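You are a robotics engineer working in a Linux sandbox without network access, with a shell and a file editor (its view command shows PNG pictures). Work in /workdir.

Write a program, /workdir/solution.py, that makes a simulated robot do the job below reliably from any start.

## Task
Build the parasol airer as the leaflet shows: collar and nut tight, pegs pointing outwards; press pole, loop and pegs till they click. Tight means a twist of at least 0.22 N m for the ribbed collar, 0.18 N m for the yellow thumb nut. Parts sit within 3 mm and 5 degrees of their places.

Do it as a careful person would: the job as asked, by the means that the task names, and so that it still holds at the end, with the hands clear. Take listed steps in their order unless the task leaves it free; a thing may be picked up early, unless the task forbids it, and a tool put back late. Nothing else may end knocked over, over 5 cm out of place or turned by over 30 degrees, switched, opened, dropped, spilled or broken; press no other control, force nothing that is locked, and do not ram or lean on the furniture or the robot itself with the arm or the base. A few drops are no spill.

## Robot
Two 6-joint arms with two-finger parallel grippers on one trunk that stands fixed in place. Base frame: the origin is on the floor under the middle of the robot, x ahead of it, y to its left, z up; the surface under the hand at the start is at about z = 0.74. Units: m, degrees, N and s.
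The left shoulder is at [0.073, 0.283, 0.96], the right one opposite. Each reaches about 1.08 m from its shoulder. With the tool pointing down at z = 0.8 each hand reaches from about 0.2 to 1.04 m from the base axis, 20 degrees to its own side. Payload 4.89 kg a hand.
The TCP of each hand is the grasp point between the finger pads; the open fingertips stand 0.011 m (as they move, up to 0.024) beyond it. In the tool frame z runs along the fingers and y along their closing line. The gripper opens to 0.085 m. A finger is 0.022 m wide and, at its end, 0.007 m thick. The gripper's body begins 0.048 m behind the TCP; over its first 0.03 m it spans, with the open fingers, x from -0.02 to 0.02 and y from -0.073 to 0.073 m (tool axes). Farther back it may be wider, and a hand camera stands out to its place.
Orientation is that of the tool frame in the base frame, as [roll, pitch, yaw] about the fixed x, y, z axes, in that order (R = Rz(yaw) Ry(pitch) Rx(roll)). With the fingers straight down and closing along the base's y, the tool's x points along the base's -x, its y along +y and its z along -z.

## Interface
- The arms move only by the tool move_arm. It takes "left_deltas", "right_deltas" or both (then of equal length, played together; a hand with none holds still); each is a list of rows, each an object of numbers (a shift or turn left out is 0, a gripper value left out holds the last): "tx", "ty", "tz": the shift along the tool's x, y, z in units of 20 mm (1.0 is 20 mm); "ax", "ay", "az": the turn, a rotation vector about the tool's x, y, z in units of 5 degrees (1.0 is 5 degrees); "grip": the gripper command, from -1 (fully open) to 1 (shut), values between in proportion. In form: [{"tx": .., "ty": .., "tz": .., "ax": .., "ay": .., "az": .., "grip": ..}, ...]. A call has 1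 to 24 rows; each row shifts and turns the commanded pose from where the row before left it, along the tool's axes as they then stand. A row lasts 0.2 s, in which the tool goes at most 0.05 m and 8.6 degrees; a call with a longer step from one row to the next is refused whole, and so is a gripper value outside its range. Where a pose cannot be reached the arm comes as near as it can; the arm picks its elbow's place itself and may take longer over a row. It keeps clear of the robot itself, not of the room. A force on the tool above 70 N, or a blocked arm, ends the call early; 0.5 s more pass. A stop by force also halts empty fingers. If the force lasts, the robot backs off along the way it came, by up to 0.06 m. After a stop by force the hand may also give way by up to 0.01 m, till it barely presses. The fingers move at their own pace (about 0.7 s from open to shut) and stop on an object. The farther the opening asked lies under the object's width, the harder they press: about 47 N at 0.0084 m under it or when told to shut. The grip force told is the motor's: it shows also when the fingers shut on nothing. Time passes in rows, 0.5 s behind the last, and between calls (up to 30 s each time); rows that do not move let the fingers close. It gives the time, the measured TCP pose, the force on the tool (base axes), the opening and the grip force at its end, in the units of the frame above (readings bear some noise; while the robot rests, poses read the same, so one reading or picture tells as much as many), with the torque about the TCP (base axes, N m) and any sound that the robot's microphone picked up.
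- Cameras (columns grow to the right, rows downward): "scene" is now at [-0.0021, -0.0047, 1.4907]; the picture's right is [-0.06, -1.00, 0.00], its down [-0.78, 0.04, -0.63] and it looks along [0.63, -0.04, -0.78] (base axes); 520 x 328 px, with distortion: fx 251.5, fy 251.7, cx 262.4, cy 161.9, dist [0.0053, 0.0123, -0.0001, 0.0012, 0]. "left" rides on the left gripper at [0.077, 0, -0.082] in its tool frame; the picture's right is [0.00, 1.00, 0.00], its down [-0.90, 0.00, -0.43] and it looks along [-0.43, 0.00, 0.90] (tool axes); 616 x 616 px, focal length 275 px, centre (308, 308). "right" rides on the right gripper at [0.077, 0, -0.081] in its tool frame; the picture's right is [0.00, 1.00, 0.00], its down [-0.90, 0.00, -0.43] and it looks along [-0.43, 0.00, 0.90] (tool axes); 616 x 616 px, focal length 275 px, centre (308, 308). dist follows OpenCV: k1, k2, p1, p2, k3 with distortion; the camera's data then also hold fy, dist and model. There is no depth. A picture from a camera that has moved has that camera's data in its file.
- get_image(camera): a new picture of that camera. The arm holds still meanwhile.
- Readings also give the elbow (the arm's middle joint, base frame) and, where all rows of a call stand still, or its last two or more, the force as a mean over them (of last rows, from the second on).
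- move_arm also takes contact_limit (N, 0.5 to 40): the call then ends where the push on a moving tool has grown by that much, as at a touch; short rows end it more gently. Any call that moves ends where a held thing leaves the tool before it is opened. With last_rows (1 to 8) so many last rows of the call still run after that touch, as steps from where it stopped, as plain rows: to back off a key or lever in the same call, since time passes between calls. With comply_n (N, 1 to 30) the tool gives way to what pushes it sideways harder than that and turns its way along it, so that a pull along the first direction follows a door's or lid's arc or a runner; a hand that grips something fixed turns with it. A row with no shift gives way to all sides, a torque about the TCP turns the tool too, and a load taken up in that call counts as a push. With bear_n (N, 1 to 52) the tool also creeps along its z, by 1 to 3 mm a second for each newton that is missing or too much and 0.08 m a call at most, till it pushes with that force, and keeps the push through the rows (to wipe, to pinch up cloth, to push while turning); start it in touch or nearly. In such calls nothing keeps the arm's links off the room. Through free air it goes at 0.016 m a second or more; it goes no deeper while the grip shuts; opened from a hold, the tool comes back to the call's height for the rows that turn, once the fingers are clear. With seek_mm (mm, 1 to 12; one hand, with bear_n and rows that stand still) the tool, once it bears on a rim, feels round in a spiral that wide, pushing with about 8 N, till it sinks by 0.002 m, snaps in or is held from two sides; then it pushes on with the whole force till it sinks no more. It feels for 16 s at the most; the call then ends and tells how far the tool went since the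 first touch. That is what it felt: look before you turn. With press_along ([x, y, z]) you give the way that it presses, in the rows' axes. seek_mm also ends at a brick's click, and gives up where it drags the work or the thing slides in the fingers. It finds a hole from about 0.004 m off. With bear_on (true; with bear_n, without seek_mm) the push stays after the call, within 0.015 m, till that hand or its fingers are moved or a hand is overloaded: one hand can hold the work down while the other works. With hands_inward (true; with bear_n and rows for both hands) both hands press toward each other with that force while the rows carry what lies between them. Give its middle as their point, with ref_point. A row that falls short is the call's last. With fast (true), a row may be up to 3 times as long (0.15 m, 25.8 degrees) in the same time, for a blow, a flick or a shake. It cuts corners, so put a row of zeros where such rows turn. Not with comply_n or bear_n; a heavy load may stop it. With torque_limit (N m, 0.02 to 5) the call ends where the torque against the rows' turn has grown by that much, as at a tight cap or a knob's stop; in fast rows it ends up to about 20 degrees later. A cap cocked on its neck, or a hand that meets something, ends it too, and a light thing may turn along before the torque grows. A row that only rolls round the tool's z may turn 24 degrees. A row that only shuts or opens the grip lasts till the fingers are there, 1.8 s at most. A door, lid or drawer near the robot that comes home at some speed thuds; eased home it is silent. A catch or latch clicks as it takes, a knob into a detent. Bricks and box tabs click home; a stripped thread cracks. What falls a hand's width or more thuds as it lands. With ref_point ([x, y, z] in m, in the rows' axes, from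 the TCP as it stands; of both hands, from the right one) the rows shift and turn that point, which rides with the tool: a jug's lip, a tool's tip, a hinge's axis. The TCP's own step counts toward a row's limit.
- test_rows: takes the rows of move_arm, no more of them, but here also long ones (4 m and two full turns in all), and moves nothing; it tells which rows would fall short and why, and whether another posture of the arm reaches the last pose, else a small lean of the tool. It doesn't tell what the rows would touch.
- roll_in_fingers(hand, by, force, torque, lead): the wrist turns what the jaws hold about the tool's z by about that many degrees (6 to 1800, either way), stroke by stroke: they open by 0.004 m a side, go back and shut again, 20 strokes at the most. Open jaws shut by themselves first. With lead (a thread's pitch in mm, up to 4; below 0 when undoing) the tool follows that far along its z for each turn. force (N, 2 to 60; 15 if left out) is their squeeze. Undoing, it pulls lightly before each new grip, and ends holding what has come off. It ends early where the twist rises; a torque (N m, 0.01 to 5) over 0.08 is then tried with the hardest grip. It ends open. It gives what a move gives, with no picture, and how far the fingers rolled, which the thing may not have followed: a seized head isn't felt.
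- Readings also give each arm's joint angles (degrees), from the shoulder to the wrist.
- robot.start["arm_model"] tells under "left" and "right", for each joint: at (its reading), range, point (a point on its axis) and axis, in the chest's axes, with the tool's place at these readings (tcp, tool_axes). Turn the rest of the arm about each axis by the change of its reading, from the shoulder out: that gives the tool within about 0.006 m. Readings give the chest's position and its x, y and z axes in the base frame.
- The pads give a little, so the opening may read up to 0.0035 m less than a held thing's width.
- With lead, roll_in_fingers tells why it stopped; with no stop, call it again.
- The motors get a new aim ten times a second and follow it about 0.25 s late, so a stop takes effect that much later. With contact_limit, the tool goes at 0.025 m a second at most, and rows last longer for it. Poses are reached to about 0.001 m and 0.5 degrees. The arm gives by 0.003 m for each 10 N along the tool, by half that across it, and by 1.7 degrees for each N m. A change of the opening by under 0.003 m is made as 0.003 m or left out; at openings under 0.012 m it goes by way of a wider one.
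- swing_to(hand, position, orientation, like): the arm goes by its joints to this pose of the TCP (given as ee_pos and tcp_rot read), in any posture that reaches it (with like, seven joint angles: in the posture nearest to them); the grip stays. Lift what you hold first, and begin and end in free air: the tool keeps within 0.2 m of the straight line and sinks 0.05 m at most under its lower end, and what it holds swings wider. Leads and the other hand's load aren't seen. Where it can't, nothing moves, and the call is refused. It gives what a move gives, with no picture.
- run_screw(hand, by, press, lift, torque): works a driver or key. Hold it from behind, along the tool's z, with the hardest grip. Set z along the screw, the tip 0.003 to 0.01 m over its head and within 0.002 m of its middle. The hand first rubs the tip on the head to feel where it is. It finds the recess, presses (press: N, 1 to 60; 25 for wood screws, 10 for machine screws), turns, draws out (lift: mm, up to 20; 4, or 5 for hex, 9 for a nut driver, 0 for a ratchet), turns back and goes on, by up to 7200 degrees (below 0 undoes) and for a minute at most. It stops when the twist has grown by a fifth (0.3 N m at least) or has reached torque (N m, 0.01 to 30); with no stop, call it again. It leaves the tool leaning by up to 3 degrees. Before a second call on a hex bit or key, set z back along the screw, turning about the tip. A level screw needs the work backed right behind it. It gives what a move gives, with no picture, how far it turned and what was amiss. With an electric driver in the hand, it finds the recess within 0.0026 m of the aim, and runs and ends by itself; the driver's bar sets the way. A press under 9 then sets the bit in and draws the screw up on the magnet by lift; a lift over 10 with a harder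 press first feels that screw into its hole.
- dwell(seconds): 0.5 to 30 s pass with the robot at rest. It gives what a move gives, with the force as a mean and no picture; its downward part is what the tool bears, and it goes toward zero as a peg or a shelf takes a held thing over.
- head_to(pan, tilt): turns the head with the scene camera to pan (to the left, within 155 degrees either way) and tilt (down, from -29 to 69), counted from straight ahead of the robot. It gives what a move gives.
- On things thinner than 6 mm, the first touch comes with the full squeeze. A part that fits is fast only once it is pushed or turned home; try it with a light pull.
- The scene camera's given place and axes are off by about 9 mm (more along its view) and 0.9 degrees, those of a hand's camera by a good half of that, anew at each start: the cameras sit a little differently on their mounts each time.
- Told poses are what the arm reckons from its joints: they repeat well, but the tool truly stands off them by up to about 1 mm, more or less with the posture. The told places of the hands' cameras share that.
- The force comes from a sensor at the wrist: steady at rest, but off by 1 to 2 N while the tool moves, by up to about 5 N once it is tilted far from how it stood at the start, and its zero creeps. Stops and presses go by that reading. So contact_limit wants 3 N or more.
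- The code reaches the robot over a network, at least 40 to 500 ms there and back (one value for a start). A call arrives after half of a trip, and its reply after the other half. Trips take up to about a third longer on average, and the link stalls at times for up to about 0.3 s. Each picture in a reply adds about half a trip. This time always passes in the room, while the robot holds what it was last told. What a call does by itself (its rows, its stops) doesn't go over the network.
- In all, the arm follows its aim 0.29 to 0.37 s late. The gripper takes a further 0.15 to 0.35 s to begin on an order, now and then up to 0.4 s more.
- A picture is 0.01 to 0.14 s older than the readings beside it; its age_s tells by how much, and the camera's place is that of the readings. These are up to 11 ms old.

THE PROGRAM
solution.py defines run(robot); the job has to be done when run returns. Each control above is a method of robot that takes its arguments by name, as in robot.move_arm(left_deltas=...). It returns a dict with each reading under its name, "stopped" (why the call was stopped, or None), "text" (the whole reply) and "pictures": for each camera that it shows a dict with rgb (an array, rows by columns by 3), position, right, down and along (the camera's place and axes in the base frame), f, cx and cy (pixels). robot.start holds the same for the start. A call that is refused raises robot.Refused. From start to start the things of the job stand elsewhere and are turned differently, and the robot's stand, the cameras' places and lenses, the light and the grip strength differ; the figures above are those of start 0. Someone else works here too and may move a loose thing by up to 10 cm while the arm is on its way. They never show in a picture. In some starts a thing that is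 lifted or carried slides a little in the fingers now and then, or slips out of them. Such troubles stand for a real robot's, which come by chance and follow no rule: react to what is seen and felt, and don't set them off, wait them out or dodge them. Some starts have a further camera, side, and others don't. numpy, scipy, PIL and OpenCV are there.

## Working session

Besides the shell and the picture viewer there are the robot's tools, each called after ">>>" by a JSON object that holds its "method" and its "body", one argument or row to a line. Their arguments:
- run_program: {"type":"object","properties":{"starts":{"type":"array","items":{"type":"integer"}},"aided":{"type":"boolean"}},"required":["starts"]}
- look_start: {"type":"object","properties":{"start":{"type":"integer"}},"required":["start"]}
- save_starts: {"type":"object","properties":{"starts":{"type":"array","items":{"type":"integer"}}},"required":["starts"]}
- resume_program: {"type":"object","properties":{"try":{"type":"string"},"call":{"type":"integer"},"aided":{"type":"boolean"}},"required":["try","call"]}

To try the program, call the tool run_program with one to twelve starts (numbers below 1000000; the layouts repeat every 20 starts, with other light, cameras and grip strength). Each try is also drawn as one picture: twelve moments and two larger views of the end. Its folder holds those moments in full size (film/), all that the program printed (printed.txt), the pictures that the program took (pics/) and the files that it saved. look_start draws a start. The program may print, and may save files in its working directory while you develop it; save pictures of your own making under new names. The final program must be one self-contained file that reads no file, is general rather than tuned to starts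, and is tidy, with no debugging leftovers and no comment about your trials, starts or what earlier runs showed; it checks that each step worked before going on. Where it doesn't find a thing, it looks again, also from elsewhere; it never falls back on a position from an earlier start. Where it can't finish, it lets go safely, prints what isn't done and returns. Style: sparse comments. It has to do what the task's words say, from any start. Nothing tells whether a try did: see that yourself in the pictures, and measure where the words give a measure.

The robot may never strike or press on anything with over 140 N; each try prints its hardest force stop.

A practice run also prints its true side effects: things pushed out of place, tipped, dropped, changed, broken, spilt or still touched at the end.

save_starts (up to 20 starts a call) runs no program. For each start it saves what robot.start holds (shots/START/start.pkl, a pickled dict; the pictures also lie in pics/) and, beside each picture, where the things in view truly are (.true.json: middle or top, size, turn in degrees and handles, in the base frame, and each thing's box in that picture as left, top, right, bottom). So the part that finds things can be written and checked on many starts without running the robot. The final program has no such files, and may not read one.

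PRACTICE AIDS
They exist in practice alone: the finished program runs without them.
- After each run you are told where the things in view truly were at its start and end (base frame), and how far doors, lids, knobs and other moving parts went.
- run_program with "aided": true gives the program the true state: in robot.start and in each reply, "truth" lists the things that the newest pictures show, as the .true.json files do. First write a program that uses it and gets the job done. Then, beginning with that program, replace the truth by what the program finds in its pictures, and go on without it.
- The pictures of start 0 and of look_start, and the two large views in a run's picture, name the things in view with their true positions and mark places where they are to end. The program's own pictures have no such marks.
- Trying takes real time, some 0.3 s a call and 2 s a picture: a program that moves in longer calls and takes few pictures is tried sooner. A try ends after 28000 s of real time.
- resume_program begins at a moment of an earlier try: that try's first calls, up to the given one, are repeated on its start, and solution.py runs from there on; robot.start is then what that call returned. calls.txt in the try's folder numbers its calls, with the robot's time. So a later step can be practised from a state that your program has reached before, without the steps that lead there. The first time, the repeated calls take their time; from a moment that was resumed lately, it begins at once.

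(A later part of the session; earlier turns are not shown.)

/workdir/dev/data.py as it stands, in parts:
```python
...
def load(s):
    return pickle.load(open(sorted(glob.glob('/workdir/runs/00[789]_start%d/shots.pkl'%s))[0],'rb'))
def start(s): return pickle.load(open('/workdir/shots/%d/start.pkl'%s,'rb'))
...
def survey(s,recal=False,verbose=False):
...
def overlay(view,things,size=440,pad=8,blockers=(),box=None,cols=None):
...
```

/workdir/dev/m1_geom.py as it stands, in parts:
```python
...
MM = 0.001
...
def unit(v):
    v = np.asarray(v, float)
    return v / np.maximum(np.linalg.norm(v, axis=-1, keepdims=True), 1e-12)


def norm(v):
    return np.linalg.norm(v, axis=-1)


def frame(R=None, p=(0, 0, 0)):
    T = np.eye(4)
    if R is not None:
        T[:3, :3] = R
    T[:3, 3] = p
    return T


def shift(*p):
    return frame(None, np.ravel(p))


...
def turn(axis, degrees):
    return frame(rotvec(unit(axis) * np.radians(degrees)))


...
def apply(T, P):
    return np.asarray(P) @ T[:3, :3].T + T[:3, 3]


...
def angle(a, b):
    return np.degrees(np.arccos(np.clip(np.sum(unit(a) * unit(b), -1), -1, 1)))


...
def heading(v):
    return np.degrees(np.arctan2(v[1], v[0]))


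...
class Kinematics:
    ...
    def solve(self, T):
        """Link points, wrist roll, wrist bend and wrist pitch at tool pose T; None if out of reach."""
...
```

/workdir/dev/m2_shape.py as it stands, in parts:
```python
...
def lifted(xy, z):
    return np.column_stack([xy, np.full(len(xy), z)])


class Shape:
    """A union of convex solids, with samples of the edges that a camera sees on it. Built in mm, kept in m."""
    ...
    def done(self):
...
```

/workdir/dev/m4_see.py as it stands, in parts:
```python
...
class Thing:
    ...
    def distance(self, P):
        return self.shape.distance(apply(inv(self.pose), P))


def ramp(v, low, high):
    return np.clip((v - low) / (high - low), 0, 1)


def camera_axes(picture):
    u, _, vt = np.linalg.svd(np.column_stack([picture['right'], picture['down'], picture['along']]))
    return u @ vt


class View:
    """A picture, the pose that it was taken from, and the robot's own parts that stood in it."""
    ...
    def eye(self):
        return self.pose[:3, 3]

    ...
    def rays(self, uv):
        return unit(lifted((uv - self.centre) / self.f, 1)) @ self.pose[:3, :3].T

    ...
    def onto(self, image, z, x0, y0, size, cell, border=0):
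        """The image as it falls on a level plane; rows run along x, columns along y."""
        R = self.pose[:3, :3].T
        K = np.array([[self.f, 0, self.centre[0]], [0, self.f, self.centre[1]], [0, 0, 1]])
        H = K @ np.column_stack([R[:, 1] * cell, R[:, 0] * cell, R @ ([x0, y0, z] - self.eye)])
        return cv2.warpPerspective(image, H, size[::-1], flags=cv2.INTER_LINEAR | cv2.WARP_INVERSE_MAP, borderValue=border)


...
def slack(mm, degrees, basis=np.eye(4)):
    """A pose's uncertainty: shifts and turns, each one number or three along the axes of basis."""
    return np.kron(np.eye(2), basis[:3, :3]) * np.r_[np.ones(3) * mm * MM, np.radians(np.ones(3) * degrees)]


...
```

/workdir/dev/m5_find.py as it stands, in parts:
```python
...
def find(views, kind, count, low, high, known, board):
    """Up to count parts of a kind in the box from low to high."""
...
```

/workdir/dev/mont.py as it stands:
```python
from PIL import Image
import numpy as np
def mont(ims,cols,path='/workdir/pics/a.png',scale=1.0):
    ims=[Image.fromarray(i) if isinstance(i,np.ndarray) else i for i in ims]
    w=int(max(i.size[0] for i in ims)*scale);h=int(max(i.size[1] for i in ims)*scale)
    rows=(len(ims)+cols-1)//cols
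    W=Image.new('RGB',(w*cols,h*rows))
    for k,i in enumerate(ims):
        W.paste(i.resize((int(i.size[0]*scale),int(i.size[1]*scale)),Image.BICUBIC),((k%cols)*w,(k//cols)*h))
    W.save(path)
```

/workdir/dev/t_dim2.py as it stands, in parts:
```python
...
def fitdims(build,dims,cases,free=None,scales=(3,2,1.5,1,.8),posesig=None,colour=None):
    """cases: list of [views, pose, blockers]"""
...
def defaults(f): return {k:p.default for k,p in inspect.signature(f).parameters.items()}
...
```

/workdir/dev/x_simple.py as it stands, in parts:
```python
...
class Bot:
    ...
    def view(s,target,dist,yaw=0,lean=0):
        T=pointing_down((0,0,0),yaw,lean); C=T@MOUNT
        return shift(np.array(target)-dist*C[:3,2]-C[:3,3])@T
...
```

View /workdir/pics/a.png

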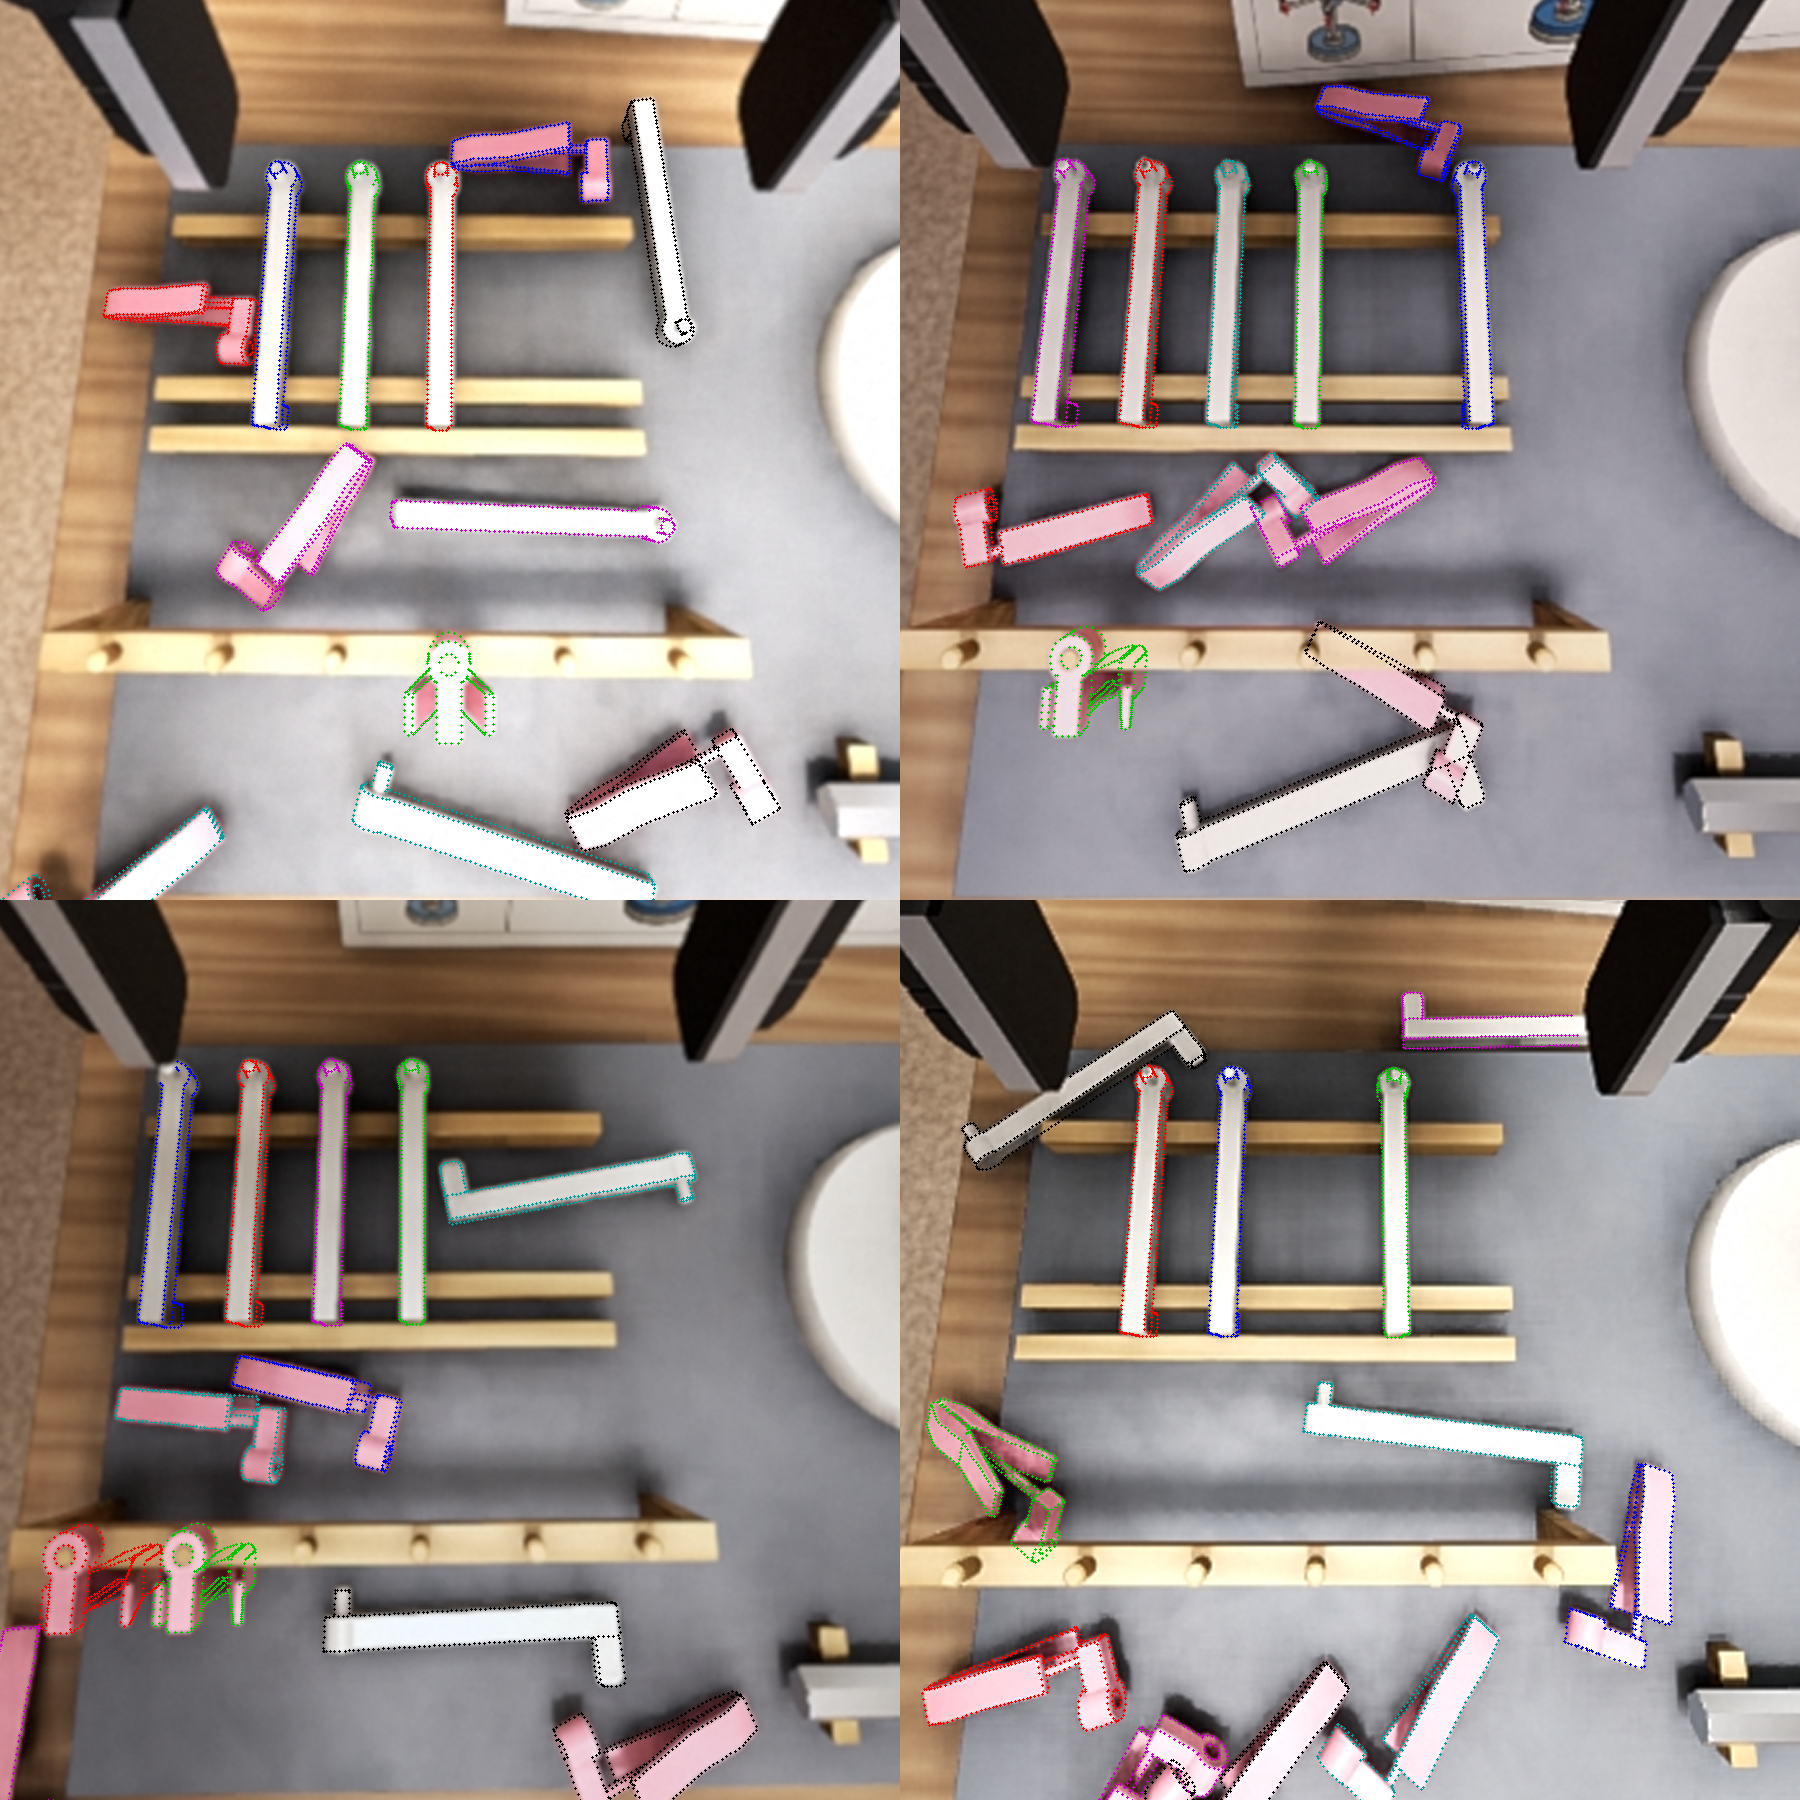

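```bash
cd /workdir/dev; (python3 t_find.py peg,arm 2 3 5 6 8 9 10 11 12 14 15 16 > /tmp/a.txt &  python3 t_find.py dish,hub,disc,nut,gasket,collar,loop,pole $(seq 1 16) > /tmp/b.txt; wait); cat /tmp/a.txt | sed 's/ tilt / /g'; awk '{printf "%s %s %s %s %s %s%s", ($2=="dish"?"\n"$1:""),substr($2,1,3),$3,$5,($7=="tilt"?"":$7),($7=="tilt"?$8:$9)," |"}' /tmp/b.txt
```

```text
2 peg 6.9s 6 0.56 0.89 d6 81/81 | 0.49 0.94 81 | 0.48 0.91 d5 76/75 | 0.44 0.91 d5 75/75 | 0.43 0.81 d5 81/81 | 0.37 0.79 81
2 arm 0.3s 6 0.66 0.92 d1 0/0 | 0.64 0.89 d1 0/0 | 0.60 0.89 d1 1/0 | 0.57 0.89 d0 2/0 | 0.57 0.88 d1 0/0 | 0.57 0.88 d1 2/0
3 peg 4.1s 6 0.44 0.92 d5 2/2 | 0.42 0.88 2 | 0.50 0.92 d5 81/81 | 0.48 0.92 81 | 0.47 0.89 d5 81/81 | 0.45 0.91 d4 81/81
3 arm 2.6s 6 0.68 0.93 d1 0/0 | 0.63 0.93 d1 1/0 | 0.61 0.89 d1 1/0 | 0.59 0.89 d1 1/0 | 0.55 0.90 d0 0/0 | 0.66 0.94 d1 95/90
5 peg 5.7s 6 0.39 0.87 d5 2/2 | 0.38 0.85 d5 2/2 | 0.48 0.90 80 | 0.47 0.95 d4 82/82 | 0.44 0.87 81 | 0.43 0.88 d6 81/81
5 arm 3.6s 6 0.64 0.94 d1 0/0 | 0.63 0.95 d1 1/0 | 0.58 0.90 d0 0/0 | 0.55 0.91 d1 1/0 | 0.54 0.92 d1 91/91 | 0.61 0.89 d1 1/0
6 peg 6.0s 6 0.33 0.86 1 | 0.50 0.94 d6 81/81 | 0.44 0.95 d5 81/81 | 0.41 0.95 d5 79/78 | 0.28 0.81 95 | 0.35 0.83 d5 81/81
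6 arm 3.0s 6 0.55 0.90 d0 2/0 | 0.54 0.92 d1 1/0 | 0.50 0.88 d1 2/0 | 0.49 0.89 d0 0/0 | 0.57 0.95 d1 97/90 | 0.31 0.70 9
8 peg 8.1s 6 0.59 0.97 d6 81/81 | 0.58 0.96 d3 83/82 | 0.57 0.95 d4 82/81 | 0.43 0.83 80 | 0.47 0.84 d5 80/81 | 0.44 0.89 100
8 arm 4.7s 6 0.70 0.94 d1 0/0 | 0.65 0.89 d1 2/0 | 0.62 0.90 d1 1/0 | 0.68 0.94 d1 12/12 | 0.61 0.98 d2 85/90 | 0.57 0.94 d1 88/90
9 peg 5.9s 6 0.44 0.87 d5 2/2 | 0.44 0.89 d4 2/2 | 0.44 0.86 2 | 0.55 0.95 d5 81/81 | 0.49 0.86 d5 81/81 | 0.41 0.80 71
9 arm 3.0s 6 0.70 0.92 d1 0/0 | 0.67 0.92 d1 1/0 | 0.65 0.83 d1 1/0 | 0.61 0.85 d1 1/0 | 0.64 0.92 d1 5/5 | 0.60 0.92 d1 91/90
10 peg 4.1s 6 0.43 0.91 2 | 0.43 0.93 d5 1/2 | 0.41 0.92 d5 2/2 | 0.49 0.93 d6 82/81 | 0.46 0.91 d5 81/81 | 0.48 0.95 94
10 arm 6.2s 6 0.64 0.92 d1 1/0 | 0.63 0.98 d0 92/90 | 0.52 0.92 d1 93/90 | 0.63 0.87 d1 17/17 | 0.34 0.92 174 | 0.36 0.79 95
11 peg 3.7s 6 0.47 0.87 d5 2/2 | 0.45 0.87 d5 2/2 | 0.44 0.84 2 | 0.60 0.97 82 | 0.58 0.95 d3 83/82 | 0.55 0.94 d5 81/81
11 arm 5.5s 6 0.62 0.90 d1 1/0 | 0.62 0.89 d1 1/0 | 0.62 0.93 d1 89/90 | 0.70 0.92 d1 9/9 | 0.49 0.80 d7 4/2 | 0.30 0.87 80
12 peg 4.1s 6 0.49 0.84 d5 2/2 | 0.46 0.83 2 | 0.66 0.97 70 | 0.63 0.95 d5 77/76 | 0.61 0.89 d5 81/81 | 0.58 0.85 d5 81/81
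12 arm 6.3s 6 0.67 0.84 d1 0/0 | 0.64 0.85 d1 0/0 | 0.67 0.92 d1 91/90 | 0.61 0.90 d1 90/90 | 0.65 0.86 d1 88/90 | 0.61 0.85 d0 90/90
14 peg 7.1s 6 0.50 0.86 d6 81/81 | 0.48 0.81 d5 81/81 | 0.50 0.84 79 | 0.40 0.78 d5 81/81 | 0.38 0.77 81 | 0.41 0.77 d4 79/78
14 arm 3.0s 6 0.69 0.91 d1 0/0 | 0.66 0.90 d1 1/0 | 0.61 0.86 d1 0/0 | 0.61 0.83 d1 1/0 | 0.59 0.86 d1 1/0 | 0.53 0.84 d1 86/90
15 peg 7.9s 5 0.67 0.95 d4 85/85 | 0.60 0.93 d5 81/81 | 0.58 0.93 81 | 0.56 0.88 d5 81/81 | 0.50 0.82 d5 76/75
15 arm 2.4s 6 0.70 0.90 d0 0/0 | 0.68 0.90 d1 0/0 | 0.65 0.85 d1 1/0 | 0.65 0.88 d1 1/0 | 0.62 0.87 d1 1/0 | 0.69 0.94 d0 89/90
16 peg 4.5s 6 0.49 0.92 d5 2/2 | 0.43 0.87 2 | 0.54 0.90 d5 80/80 | 0.47 0.90 d5 81/81 | 0.45 0.80 d5 81/81 | 0.45 0.83 81
16 arm 5.3s 6 0.70 0.95 d0 0/0 | 0.61 0.91 d0 1/0 | 0.70 0.94 d0 9/9 | 0.63 0.93 d0 89/90 | 0.62 0.91 d0 92/90 | 0.46 0.81 d8 105/71

1 dis 1.9s 0.64 d2 0/0 | hub 1.6s 0.61 d1 0/0 | dis 0.0s 0.59 d1 2/0 | nut 1.5s 0.46   | gas 0.2s 0.58 d1 1/0 | col 1.3s 0.60 d1 1/0 | loo 1.7s 0.72   | pol 0.2s 0.39 d1 90/90 |
2 dis 1.8s 0.65 d1 0/0 | hub 1.5s 0.66 d1 0/0 | dis 0.0s 0.60 d1 1/0 | nut 1.3s 0.50   | gas 0.2s 0.59 d1 1/0 | col 1.4s 0.62 d0 0/0 | loo 1.7s 0.67   | pol 0.2s 0.42 d1 90/90 |
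3 dis 1.7s 0.66 d2 0/0 | hub 1.6s 0.59 d1 179/0 | dis 0.0s 0.59 d1 2/0 | nut 1.4s 0.50   | gas 0.2s 0.62 d1 0/0 | col 1.5s 0.60 d1 0/0 | loo 1.8s 0.73   | pol 0.2s 0.44 d1 90/90 |
4 dis 1.9s 0.66 d2 0/0 | hub 1.5s 0.65 d2 0/0 | dis 0.0s 0.62 d1 1/0 | nut 1.3s 0.50   | gas 0.2s 0.57 d1 1/0 | col 1.6s 0.61 d1 0/0 | loo 1.6s 0.71   | pol 0.3s 0.41 d1 90/90 |
5 dis 1.7s 0.60 d2 0/0 | hub 1.3s 0.60 d2 0/0 | dis 0.1s 0.58 d1 1/0 | nut 1.4s 0.49   | gas 0.2s 0.59 d1 0/0 | col 1.4s 0.59 d1 0/0 | loo 1.6s 0.70   | pol 0.2s 0.44 d1 90/90 |
6 dis 1.8s 0.71 d1 0/0 | hub 1.5s 0.77 d1 0/0 | dis 0.0s 0.65 d1 1/0 | nut 1.4s 0.49   | gas 0.2s 0.63 d1 0/0 | col 1.5s 0.66 d0 1/0 | loo 1.7s 0.69   | pol 0.4s 0.53 d1 90/90 |
7 dis 1.8s 0.69 d2 0/0 | hub 1.4s 0.75 d2 0/0 | dis 0.0s 0.65 d2 1/0 | nut 1.4s 0.51   | gas 0.2s 0.59 d2 0/0 | col 1.8s 0.65 d1 0/0 | loo 2.1s 0.75   | pol 2.2s 0.30  88 |
8 dis 1.7s 0.70 d2 0/0 | hub 1.4s 0.69 d1 0/0 | dis 0.0s 0.63 d1 1/0 | nut 1.3s 0.50   | gas 0.2s 0.62 d1 1/0 | col 1.8s 0.65 d1 0/0 | loo 1.5s 0.69   | pol 0.2s 0.43 d1 90/90 |
9 dis 1.7s 0.68 d2 0/0 | hub 1.4s 0.65 d1 0/0 | dis 0.0s 0.57 d1 1/0 | nut 1.4s 0.49   | gas 0.2s 0.58 d1 0/0 | col 1.6s 0.63 d1 1/0 | loo 1.4s 0.69   | pol 0.3s 0.40 d1 90/90 |
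10 dis 1.8s 0.61 d2 0/0 | hub 1.5s 0.59 d1 1/0 | dis 0.0s 0.54 d1 2/0 | nut 1.4s 0.44   | gas 0.2s 0.51 d1 1/0 | col 1.5s 0.60 d1 1/0 | loo 2.1s 0.53   | pol 2.9s    |
11 dis 1.8s 0.63 d2 0/0 | hub 1.4s 0.68 d1 0/0 | dis 0.0s 0.59 d1 1/0 | nut 1.3s 0.48   | gas 0.2s 0.58 d1 1/0 | col 1.5s 0.64 d1 1/0 | loo 1.7s 0.69   | pol 0.2s 0.41 d1 90/90 |
12 dis 1.8s 0.55 d2 0/0 | hub 1.4s 0.50 d2 1/0 | dis 0.0s 0.51 d1 2/0 | nut 1.6s 0.43   | gas 0.2s 0.54 d1 1/0 | col 1.6s 0.55 d1 1/0 | loo 1.6s 0.64   | pol 0.3s 0.37 d1 90/90 |
13 dis 1.8s 0.69 d1 0/0 | hub 1.5s 0.67 d1 0/0 | dis 0.0s 0.65 d1 1/0 | nut 1.4s 0.50   | gas 0.2s 0.61 d1 0/0 | col 1.5s 0.63 d0 1/0 | loo 1.6s 0.72   | pol 0.3s 0.45 d1 90/90 |
14 dis 1.8s 0.61 d2 0/0 | hub 1.4s 0.62 d1 0/0 | dis 0.0s 0.61 d1 1/0 | nut 1.4s 0.46   | gas 0.2s 0.58 d1 1/0 | col 1.4s 0.61 d0 1/0 | loo 1.5s 0.65   | pol 0.2s 0.49 d1 90/90 |
15 dis 2.1s 0.59 d1 0/0 | hub 1.4s 0.57 d1 0/0 | dis 0.0s 0.53 d1 2/0 | nut 1.3s 0.42   | gas 0.2s 0.53 d0 1/0 | col 1.6s 0.56 d0 1/0 | loo 1.7s 0.63   | pol 0.3s 0.40 d1 90/90 |
16 dis 2.1s 0.65 d1 0/0 | hub 1.4s 0.66 d1 1/0 | dis 0.0s 0.64 d1 2/0 | nut 1.5s 0.45   | gas 0.2s 0.60 d1 0/0 | col 1.6s 0.63 d1 1/0 | loo 1.7s 0.71   | pol 0.4s 0.45 d1 90/90 |
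```

```bash
cd /workdir/dev
cat >> m5_find.py <<'E'


def find_board(view, level):
    """The board's rough pose from a wide picture: a grey oblong on the wooden top, with the white foot on it."""
    cell, low, size = 5 * MM, (0.1, -0.9), (230, 360)
    r, g, b = cv2.split(view.onto(view.rgb, level, *low, size, cell).astype(np.float32))
    bright = (r + g + b) / 3 + 1
    wood = ramp((r - b) / bright, 0.15, 0.35)
    grey, white = (1 - wood) * ramp(bright, 40, 80), (1 - wood) * ramp(bright - cv2.blur(bright, (45, 45)), 10, 50)
    xy = lifted((np.indices((181, 181)).reshape(2, -1).T - 90) * cell, -4 * MM)
    best = (-np.inf, None)
    for yaw in range(-15, 16, 3):
        P = apply(turn(Z, -yaw), xy)
        out, far = SHAPES['board'].distance(P), norm(P[:, :2])
        total = 0
        for image, plus, minus in ((grey - wood, out < 0, (out > 0) & (out < 0.03)), (0.6 * white, far < 0.065, (far > 0.09) & (far < 0.11))):
            kernel = np.float32(plus / plus.sum() - minus / minus.sum()).reshape(181, 181)
            total = total + cv2.filter2D(image, -1, kernel, borderType=cv2.BORDER_CONSTANT)
        at = np.unravel_index(np.argmax(total), size)
        best = max(best, (total[at], shift(*np.array(at) * cell + low, level) @ turn(Z, yaw)), key=lambda pair: pair[0])
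    return best
E
cat > t_x.py <<'E'
from data import *
from m5_find import *
import json
ims=[]
for s in range(20):
    S=start(s); pic=S['pictures']['scene']; v=View(pic,frame(camera_axes(pic),pic['position']))
    tr=[]
    for f in glob.glob('/workdir/shots/%d/**/*.true.json'%s,recursive=True):
        j=json.load(open(f)); tr+= j if isinstance(j,list) else j.get('things',[])
    g=[t for t in tr if t['name']=='dish gasket']
    O=np.array([g[0]['centre'][0]+.1,g[0]['centre'][1]+.345,.749]) if g else np.zeros(3)
    sc,T=find_board(v,.749); print(s,'%.2f'%sc,O,(T[:3,3]-O)*1000,heading(T[:,0]).round(),pic.get('dist'))
    ims.append(np.ascontiguousarray(v.onto(v.rgb,.749,T[0,3]-.25,T[1,3]-.45,(350,450),.002)[::-1,::-1]))
mont(ims,5,scale=.8)
E
python3 t_x.py
```

```text
0 1.83 [ 0.64 -0.04  0.75] [ 20. -10.   0.] 0.0 [ 0.01  0.01 -0.    0.    0.  ]
1 1.96 [0.73 0.01 0.75] [ 15. -10.   0.] 0.0 [ 0.01  0.01 -0.    0.    0.  ]
2 1.88 [0.58 0.06 0.75] [-10.   5.   0.] -3.0 [ 0.01  0.01 -0.    0.    0.  ]
3 1.72 [0.64 0.01 0.75] [ 20. -10.   0.] 0.0 [ 0.01  0.01 -0.    0.    0.  ]
4 1.98 [ 0.73 -0.09  0.75] [-5. -5.  0.] 0.0 [ 0.01  0.01 -0.    0.    0.  ]
5 1.95 [ 0.79 -0.14  0.75] [15.  0.  0.] 0.0 [ 0.01  0.01 -0.    0.    0.  ]
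6 1.67 [ 0.64 -0.04  0.75] [ 35. -20.   0.] 3.0 [ 0.01  0.01 -0.    0.    0.  ]
7 1.78 [0.73 0.06 0.75] [ 20. -20.   0.] -3.0 [ 0.01  0.01 -0.    0.    0.  ]
8 1.67 [0.73 0.01 0.75] [25. 15.  0.] 3.0 [ 0.01  0.01 -0.    0.    0.  ]
9 2.09 [0.58 0.01 0.75] [-5.  5.  0.] 0.0 [ 0.01  0.01 -0.    0.    0.  ]
10 1.80 [0.73 0.06 0.75] [15. 10.  0.] 0.0 [ 0.01  0.01 -0.    0.    0.  ]
11 1.66 [0.73 0.01 0.75] [  0. -10.   0.] 0.0 [ 0.01  0.01 -0.    0.    0.  ]
12 1.91 [0.64 0.06 0.75] [ -5. -15.   0.] 0.0 [ 0.01  0.01 -0.    0.    0.  ]
13 1.93 [ 0.68 -0.04  0.75] [ -5. -10.   0.] -3.0 [ 0.01  0.01 -0.    0.    0.  ]
14 1.87 [ 0.64 -0.09  0.75] [ -5. -10.   0.] 0.0 [ 0.01  0.01 -0.    0.    0.  ]
15 2.13 [0.58 0.01 0.75] [-5.  5.  0.] 0.0 [ 0.01  0.01 -0.    0.    0.  ]
16 2.03 [0.64 0.01 0.75] [-5.  5.  0.] 0.0 [ 0.01  0.01 -0.    0.    0.  ]
17 2.14 [ 0.64 -0.09  0.75] [-10. -10.   0.] 0.0 [ 0.01  0.01 -0.    0.    0.  ]
18 1.71 [0.64 0.01 0.75] [15. -5.  0.] -3.0 [ 0.01  0.01 -0.    0.    0.  ]
19 2.08 [ 0.73 -0.04  0.75] [-15. -30.   0.] 0.0 [ 0.01  0.01 -0.    0.    0.  ]
```

View /workdir/pics/a.png

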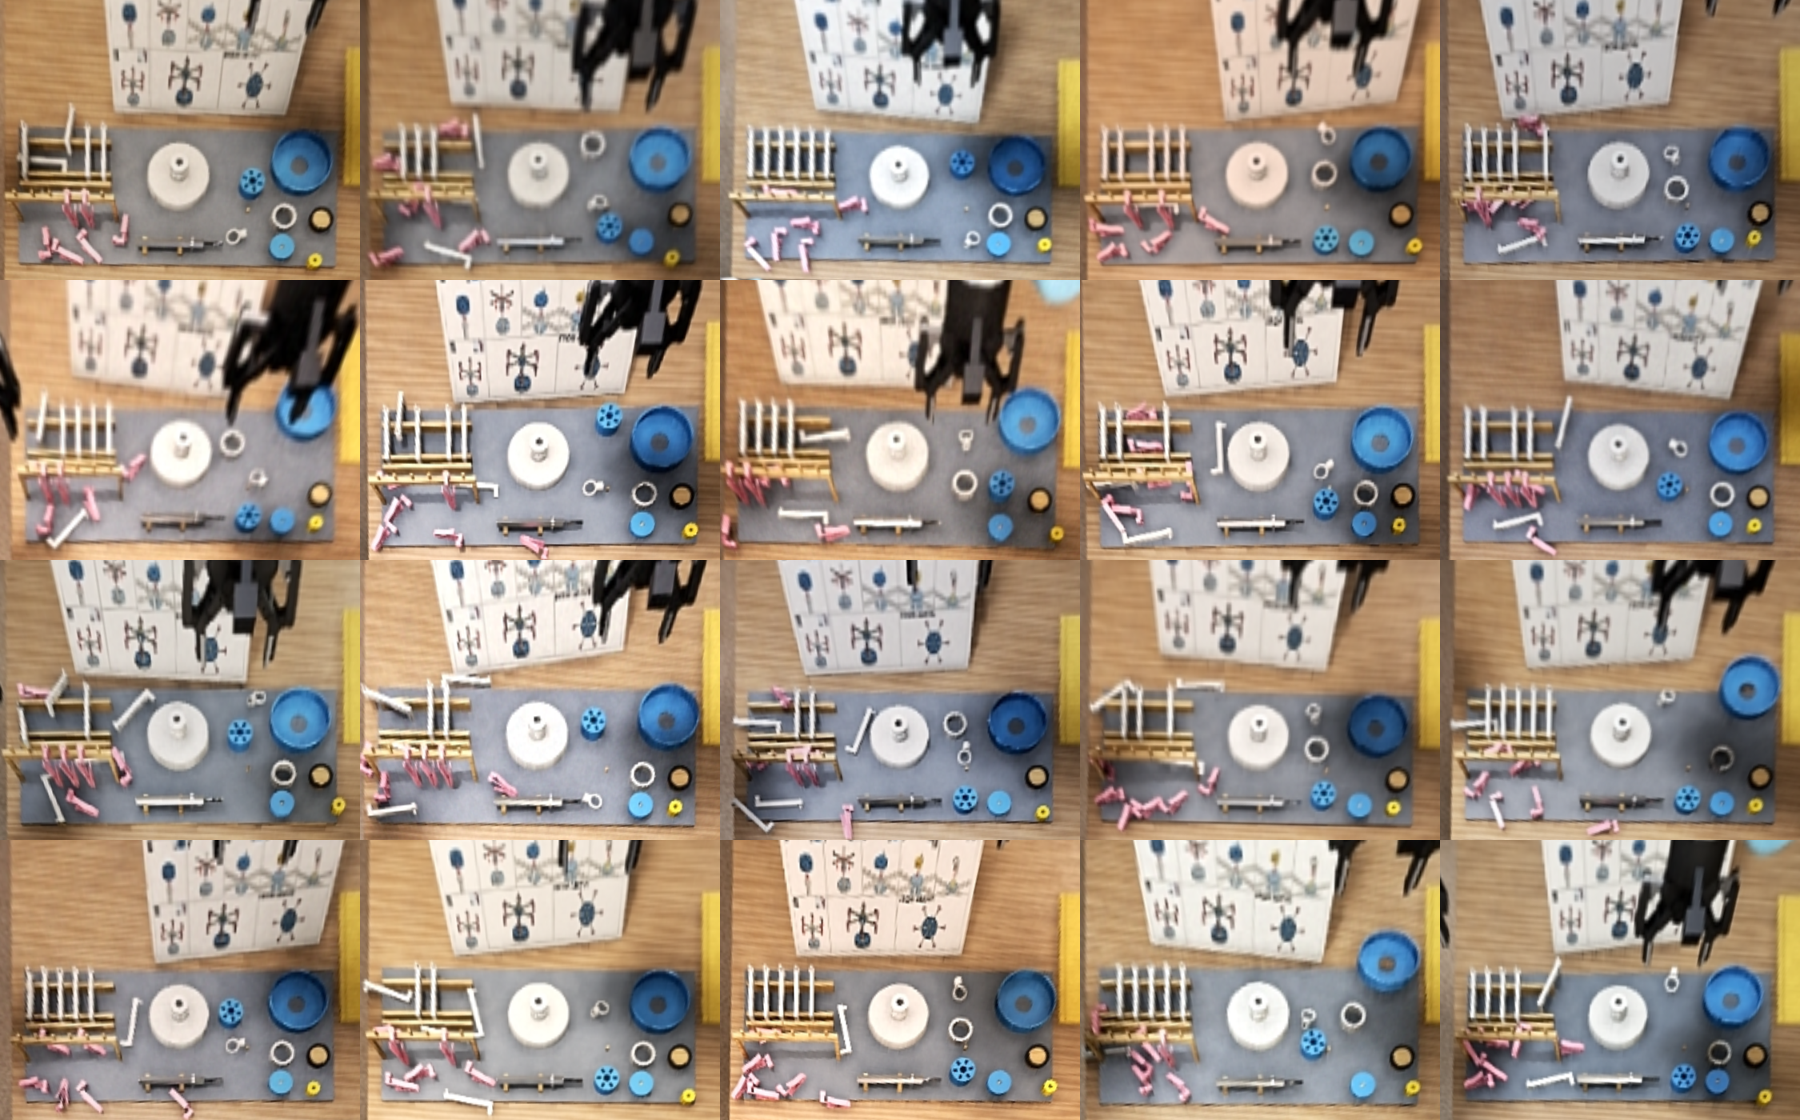

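```bash
cd /workdir/dev; cat > t_x.py <<'E'
from data import *
V,O,truth,cal=survey(16)
S=start(16)
ims=[np.ascontiguousarray(V[h][k].rgb[::-1,::-1]) for h,k in (('left',1),('left',3),('left',2),('right',4),('right',3),('right',5))]
mont(ims,3)
E
python3 t_x.py
```

```text
(no output)
```

View /workdir/pics/a.png

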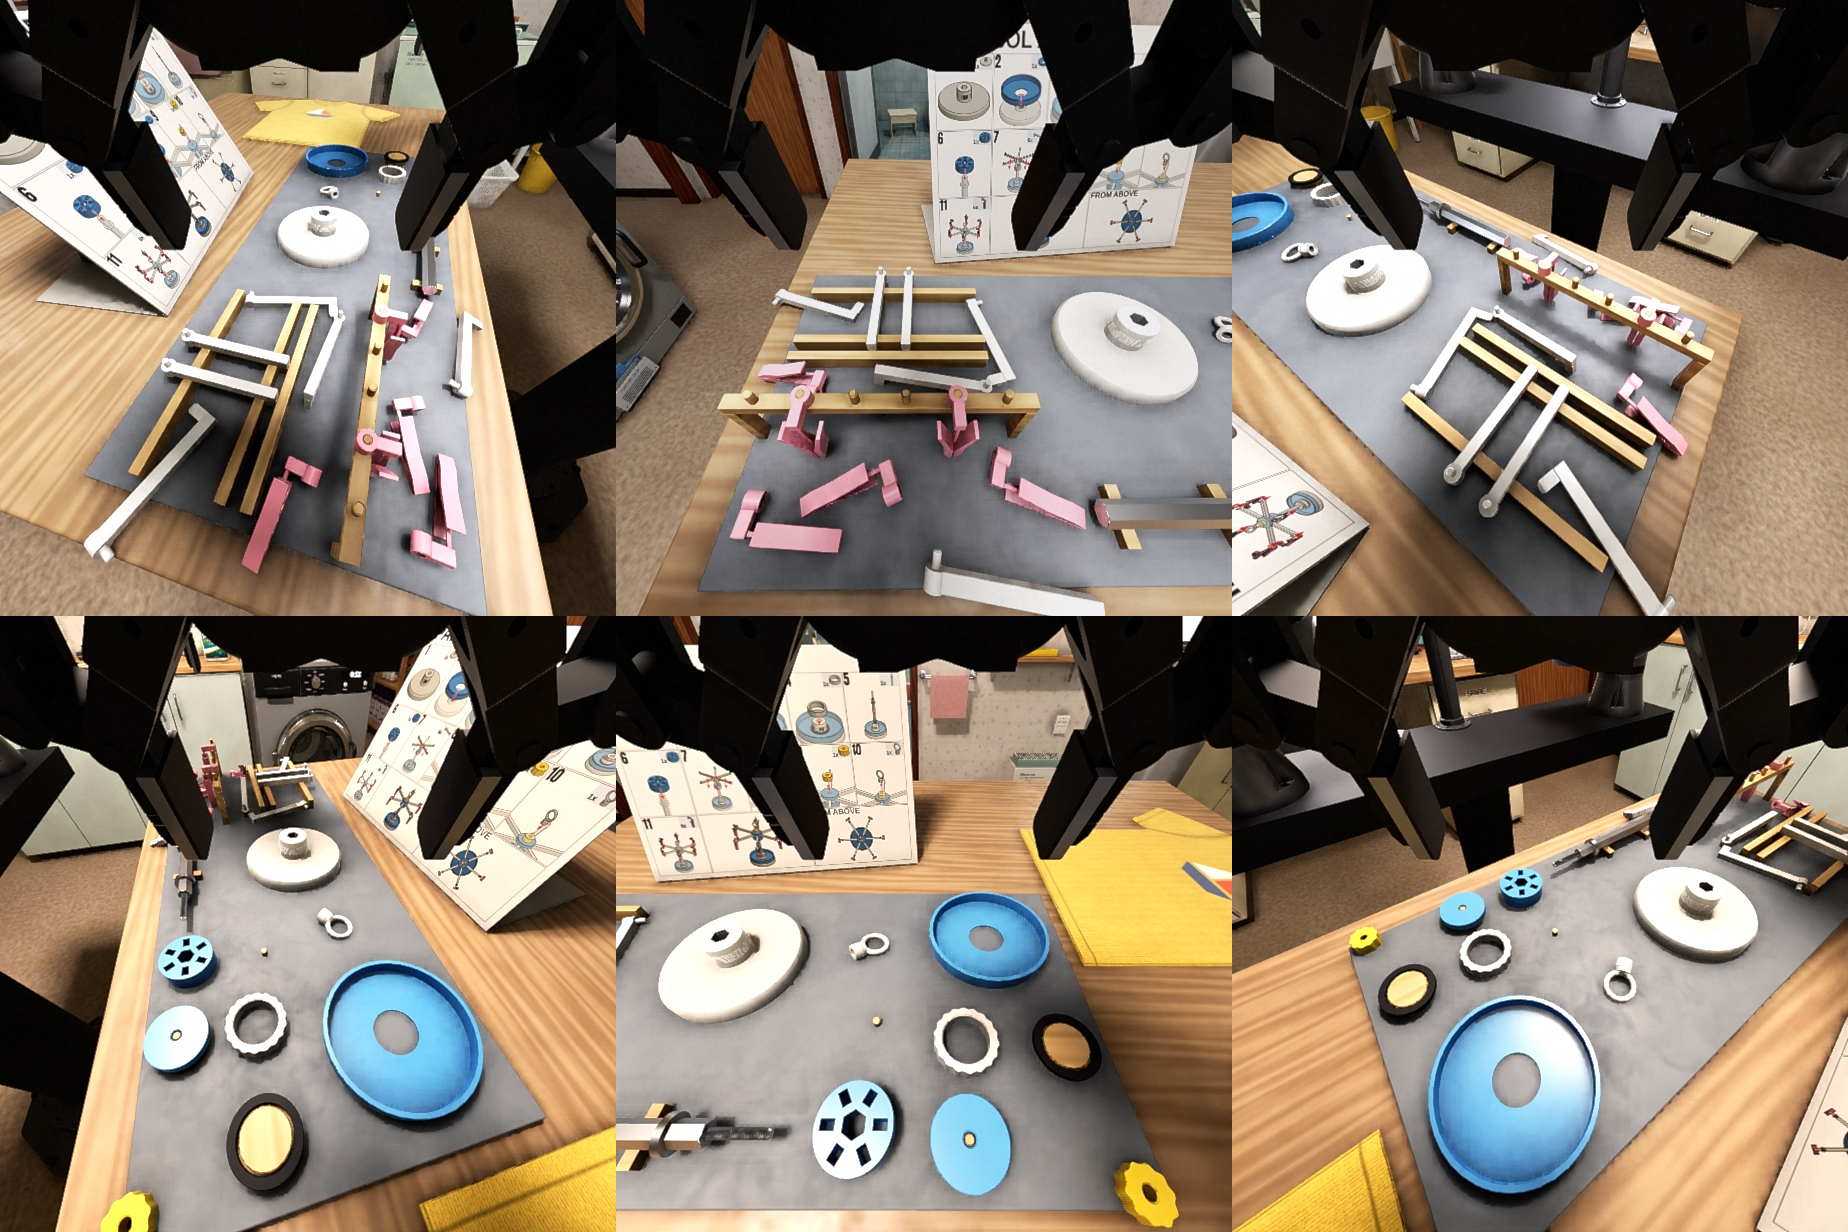

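```bash
cd /workdir/dev; cat > t_x.py <<'E'
from data import *
from t_dim2 import fitdims,defaults
V,O,truth,cal=survey(16)
def ray(v,x,y): return v.eye,v.rays(np.array([[615.-x%616,615.-y%616]]))[0]
def tri(*R):
    A=sum(np.eye(3)-np.outer(d,d) for p,d in R); return np.linalg.solve(A,sum((np.eye(3)-np.outer(d,d))@p for p,d in R))
L,R=V['left'],V['right']
a=tri(ray(L[1],167,314),ray(L[3],935,263)); b=tri(ray(R[4],490,933),ray(R[3],918,862)); print((a-O)*1000,(b-O)*1000,norm(a-b))
n1=np.cross(a-L[1].eye,ray(L[1],0,190)[1]); n2=np.cross(a-L[3].eye,ray(L[3],928,75)[1]); up=unit(np.cross(n1,n2)); up*=np.sign(up[2]); print(up,angle(up,Z))
S=start(16); pic=S['pictures']['scene']; sv=View(pic,frame(camera_axes(pic),pic['position']))
def leaflet(w=norm(a-b)*500,h=320,lean=angle(up,Z)): return Shape(6).box(0,3,-w,w,0,h,turn(Y,lean)).done()
T=shift((a+b)[0]/2,(a+b)[1]/2,.741)@turn(Z,heading(a-b)-90)
sh=fitdims(leaflet,defaults(leaflet),[[L+R,T,[]]],free=('w','lean'),posesig=slack((2,2,.5),(.01,.01,1)))
mont([overlay(v,[Thing('x',T,sh)],size=600) for v in (L[1],L[3],R[3],R[4],sv,View(S['pictures']['left'],frame(camera_axes(S['pictures']['left']),S['pictures']['left']['position'])))],3)
E
python3 t_x.py
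```

```text
[158.58 210.53  -4.19] [ 218.71 -206.03  -10.76] 0.42093076004818014
[0.5  0.06 0.86] 30.384097006158367
leaflet {'w': 209.88, 'lean': 28.31} 0.5672711500736206
```

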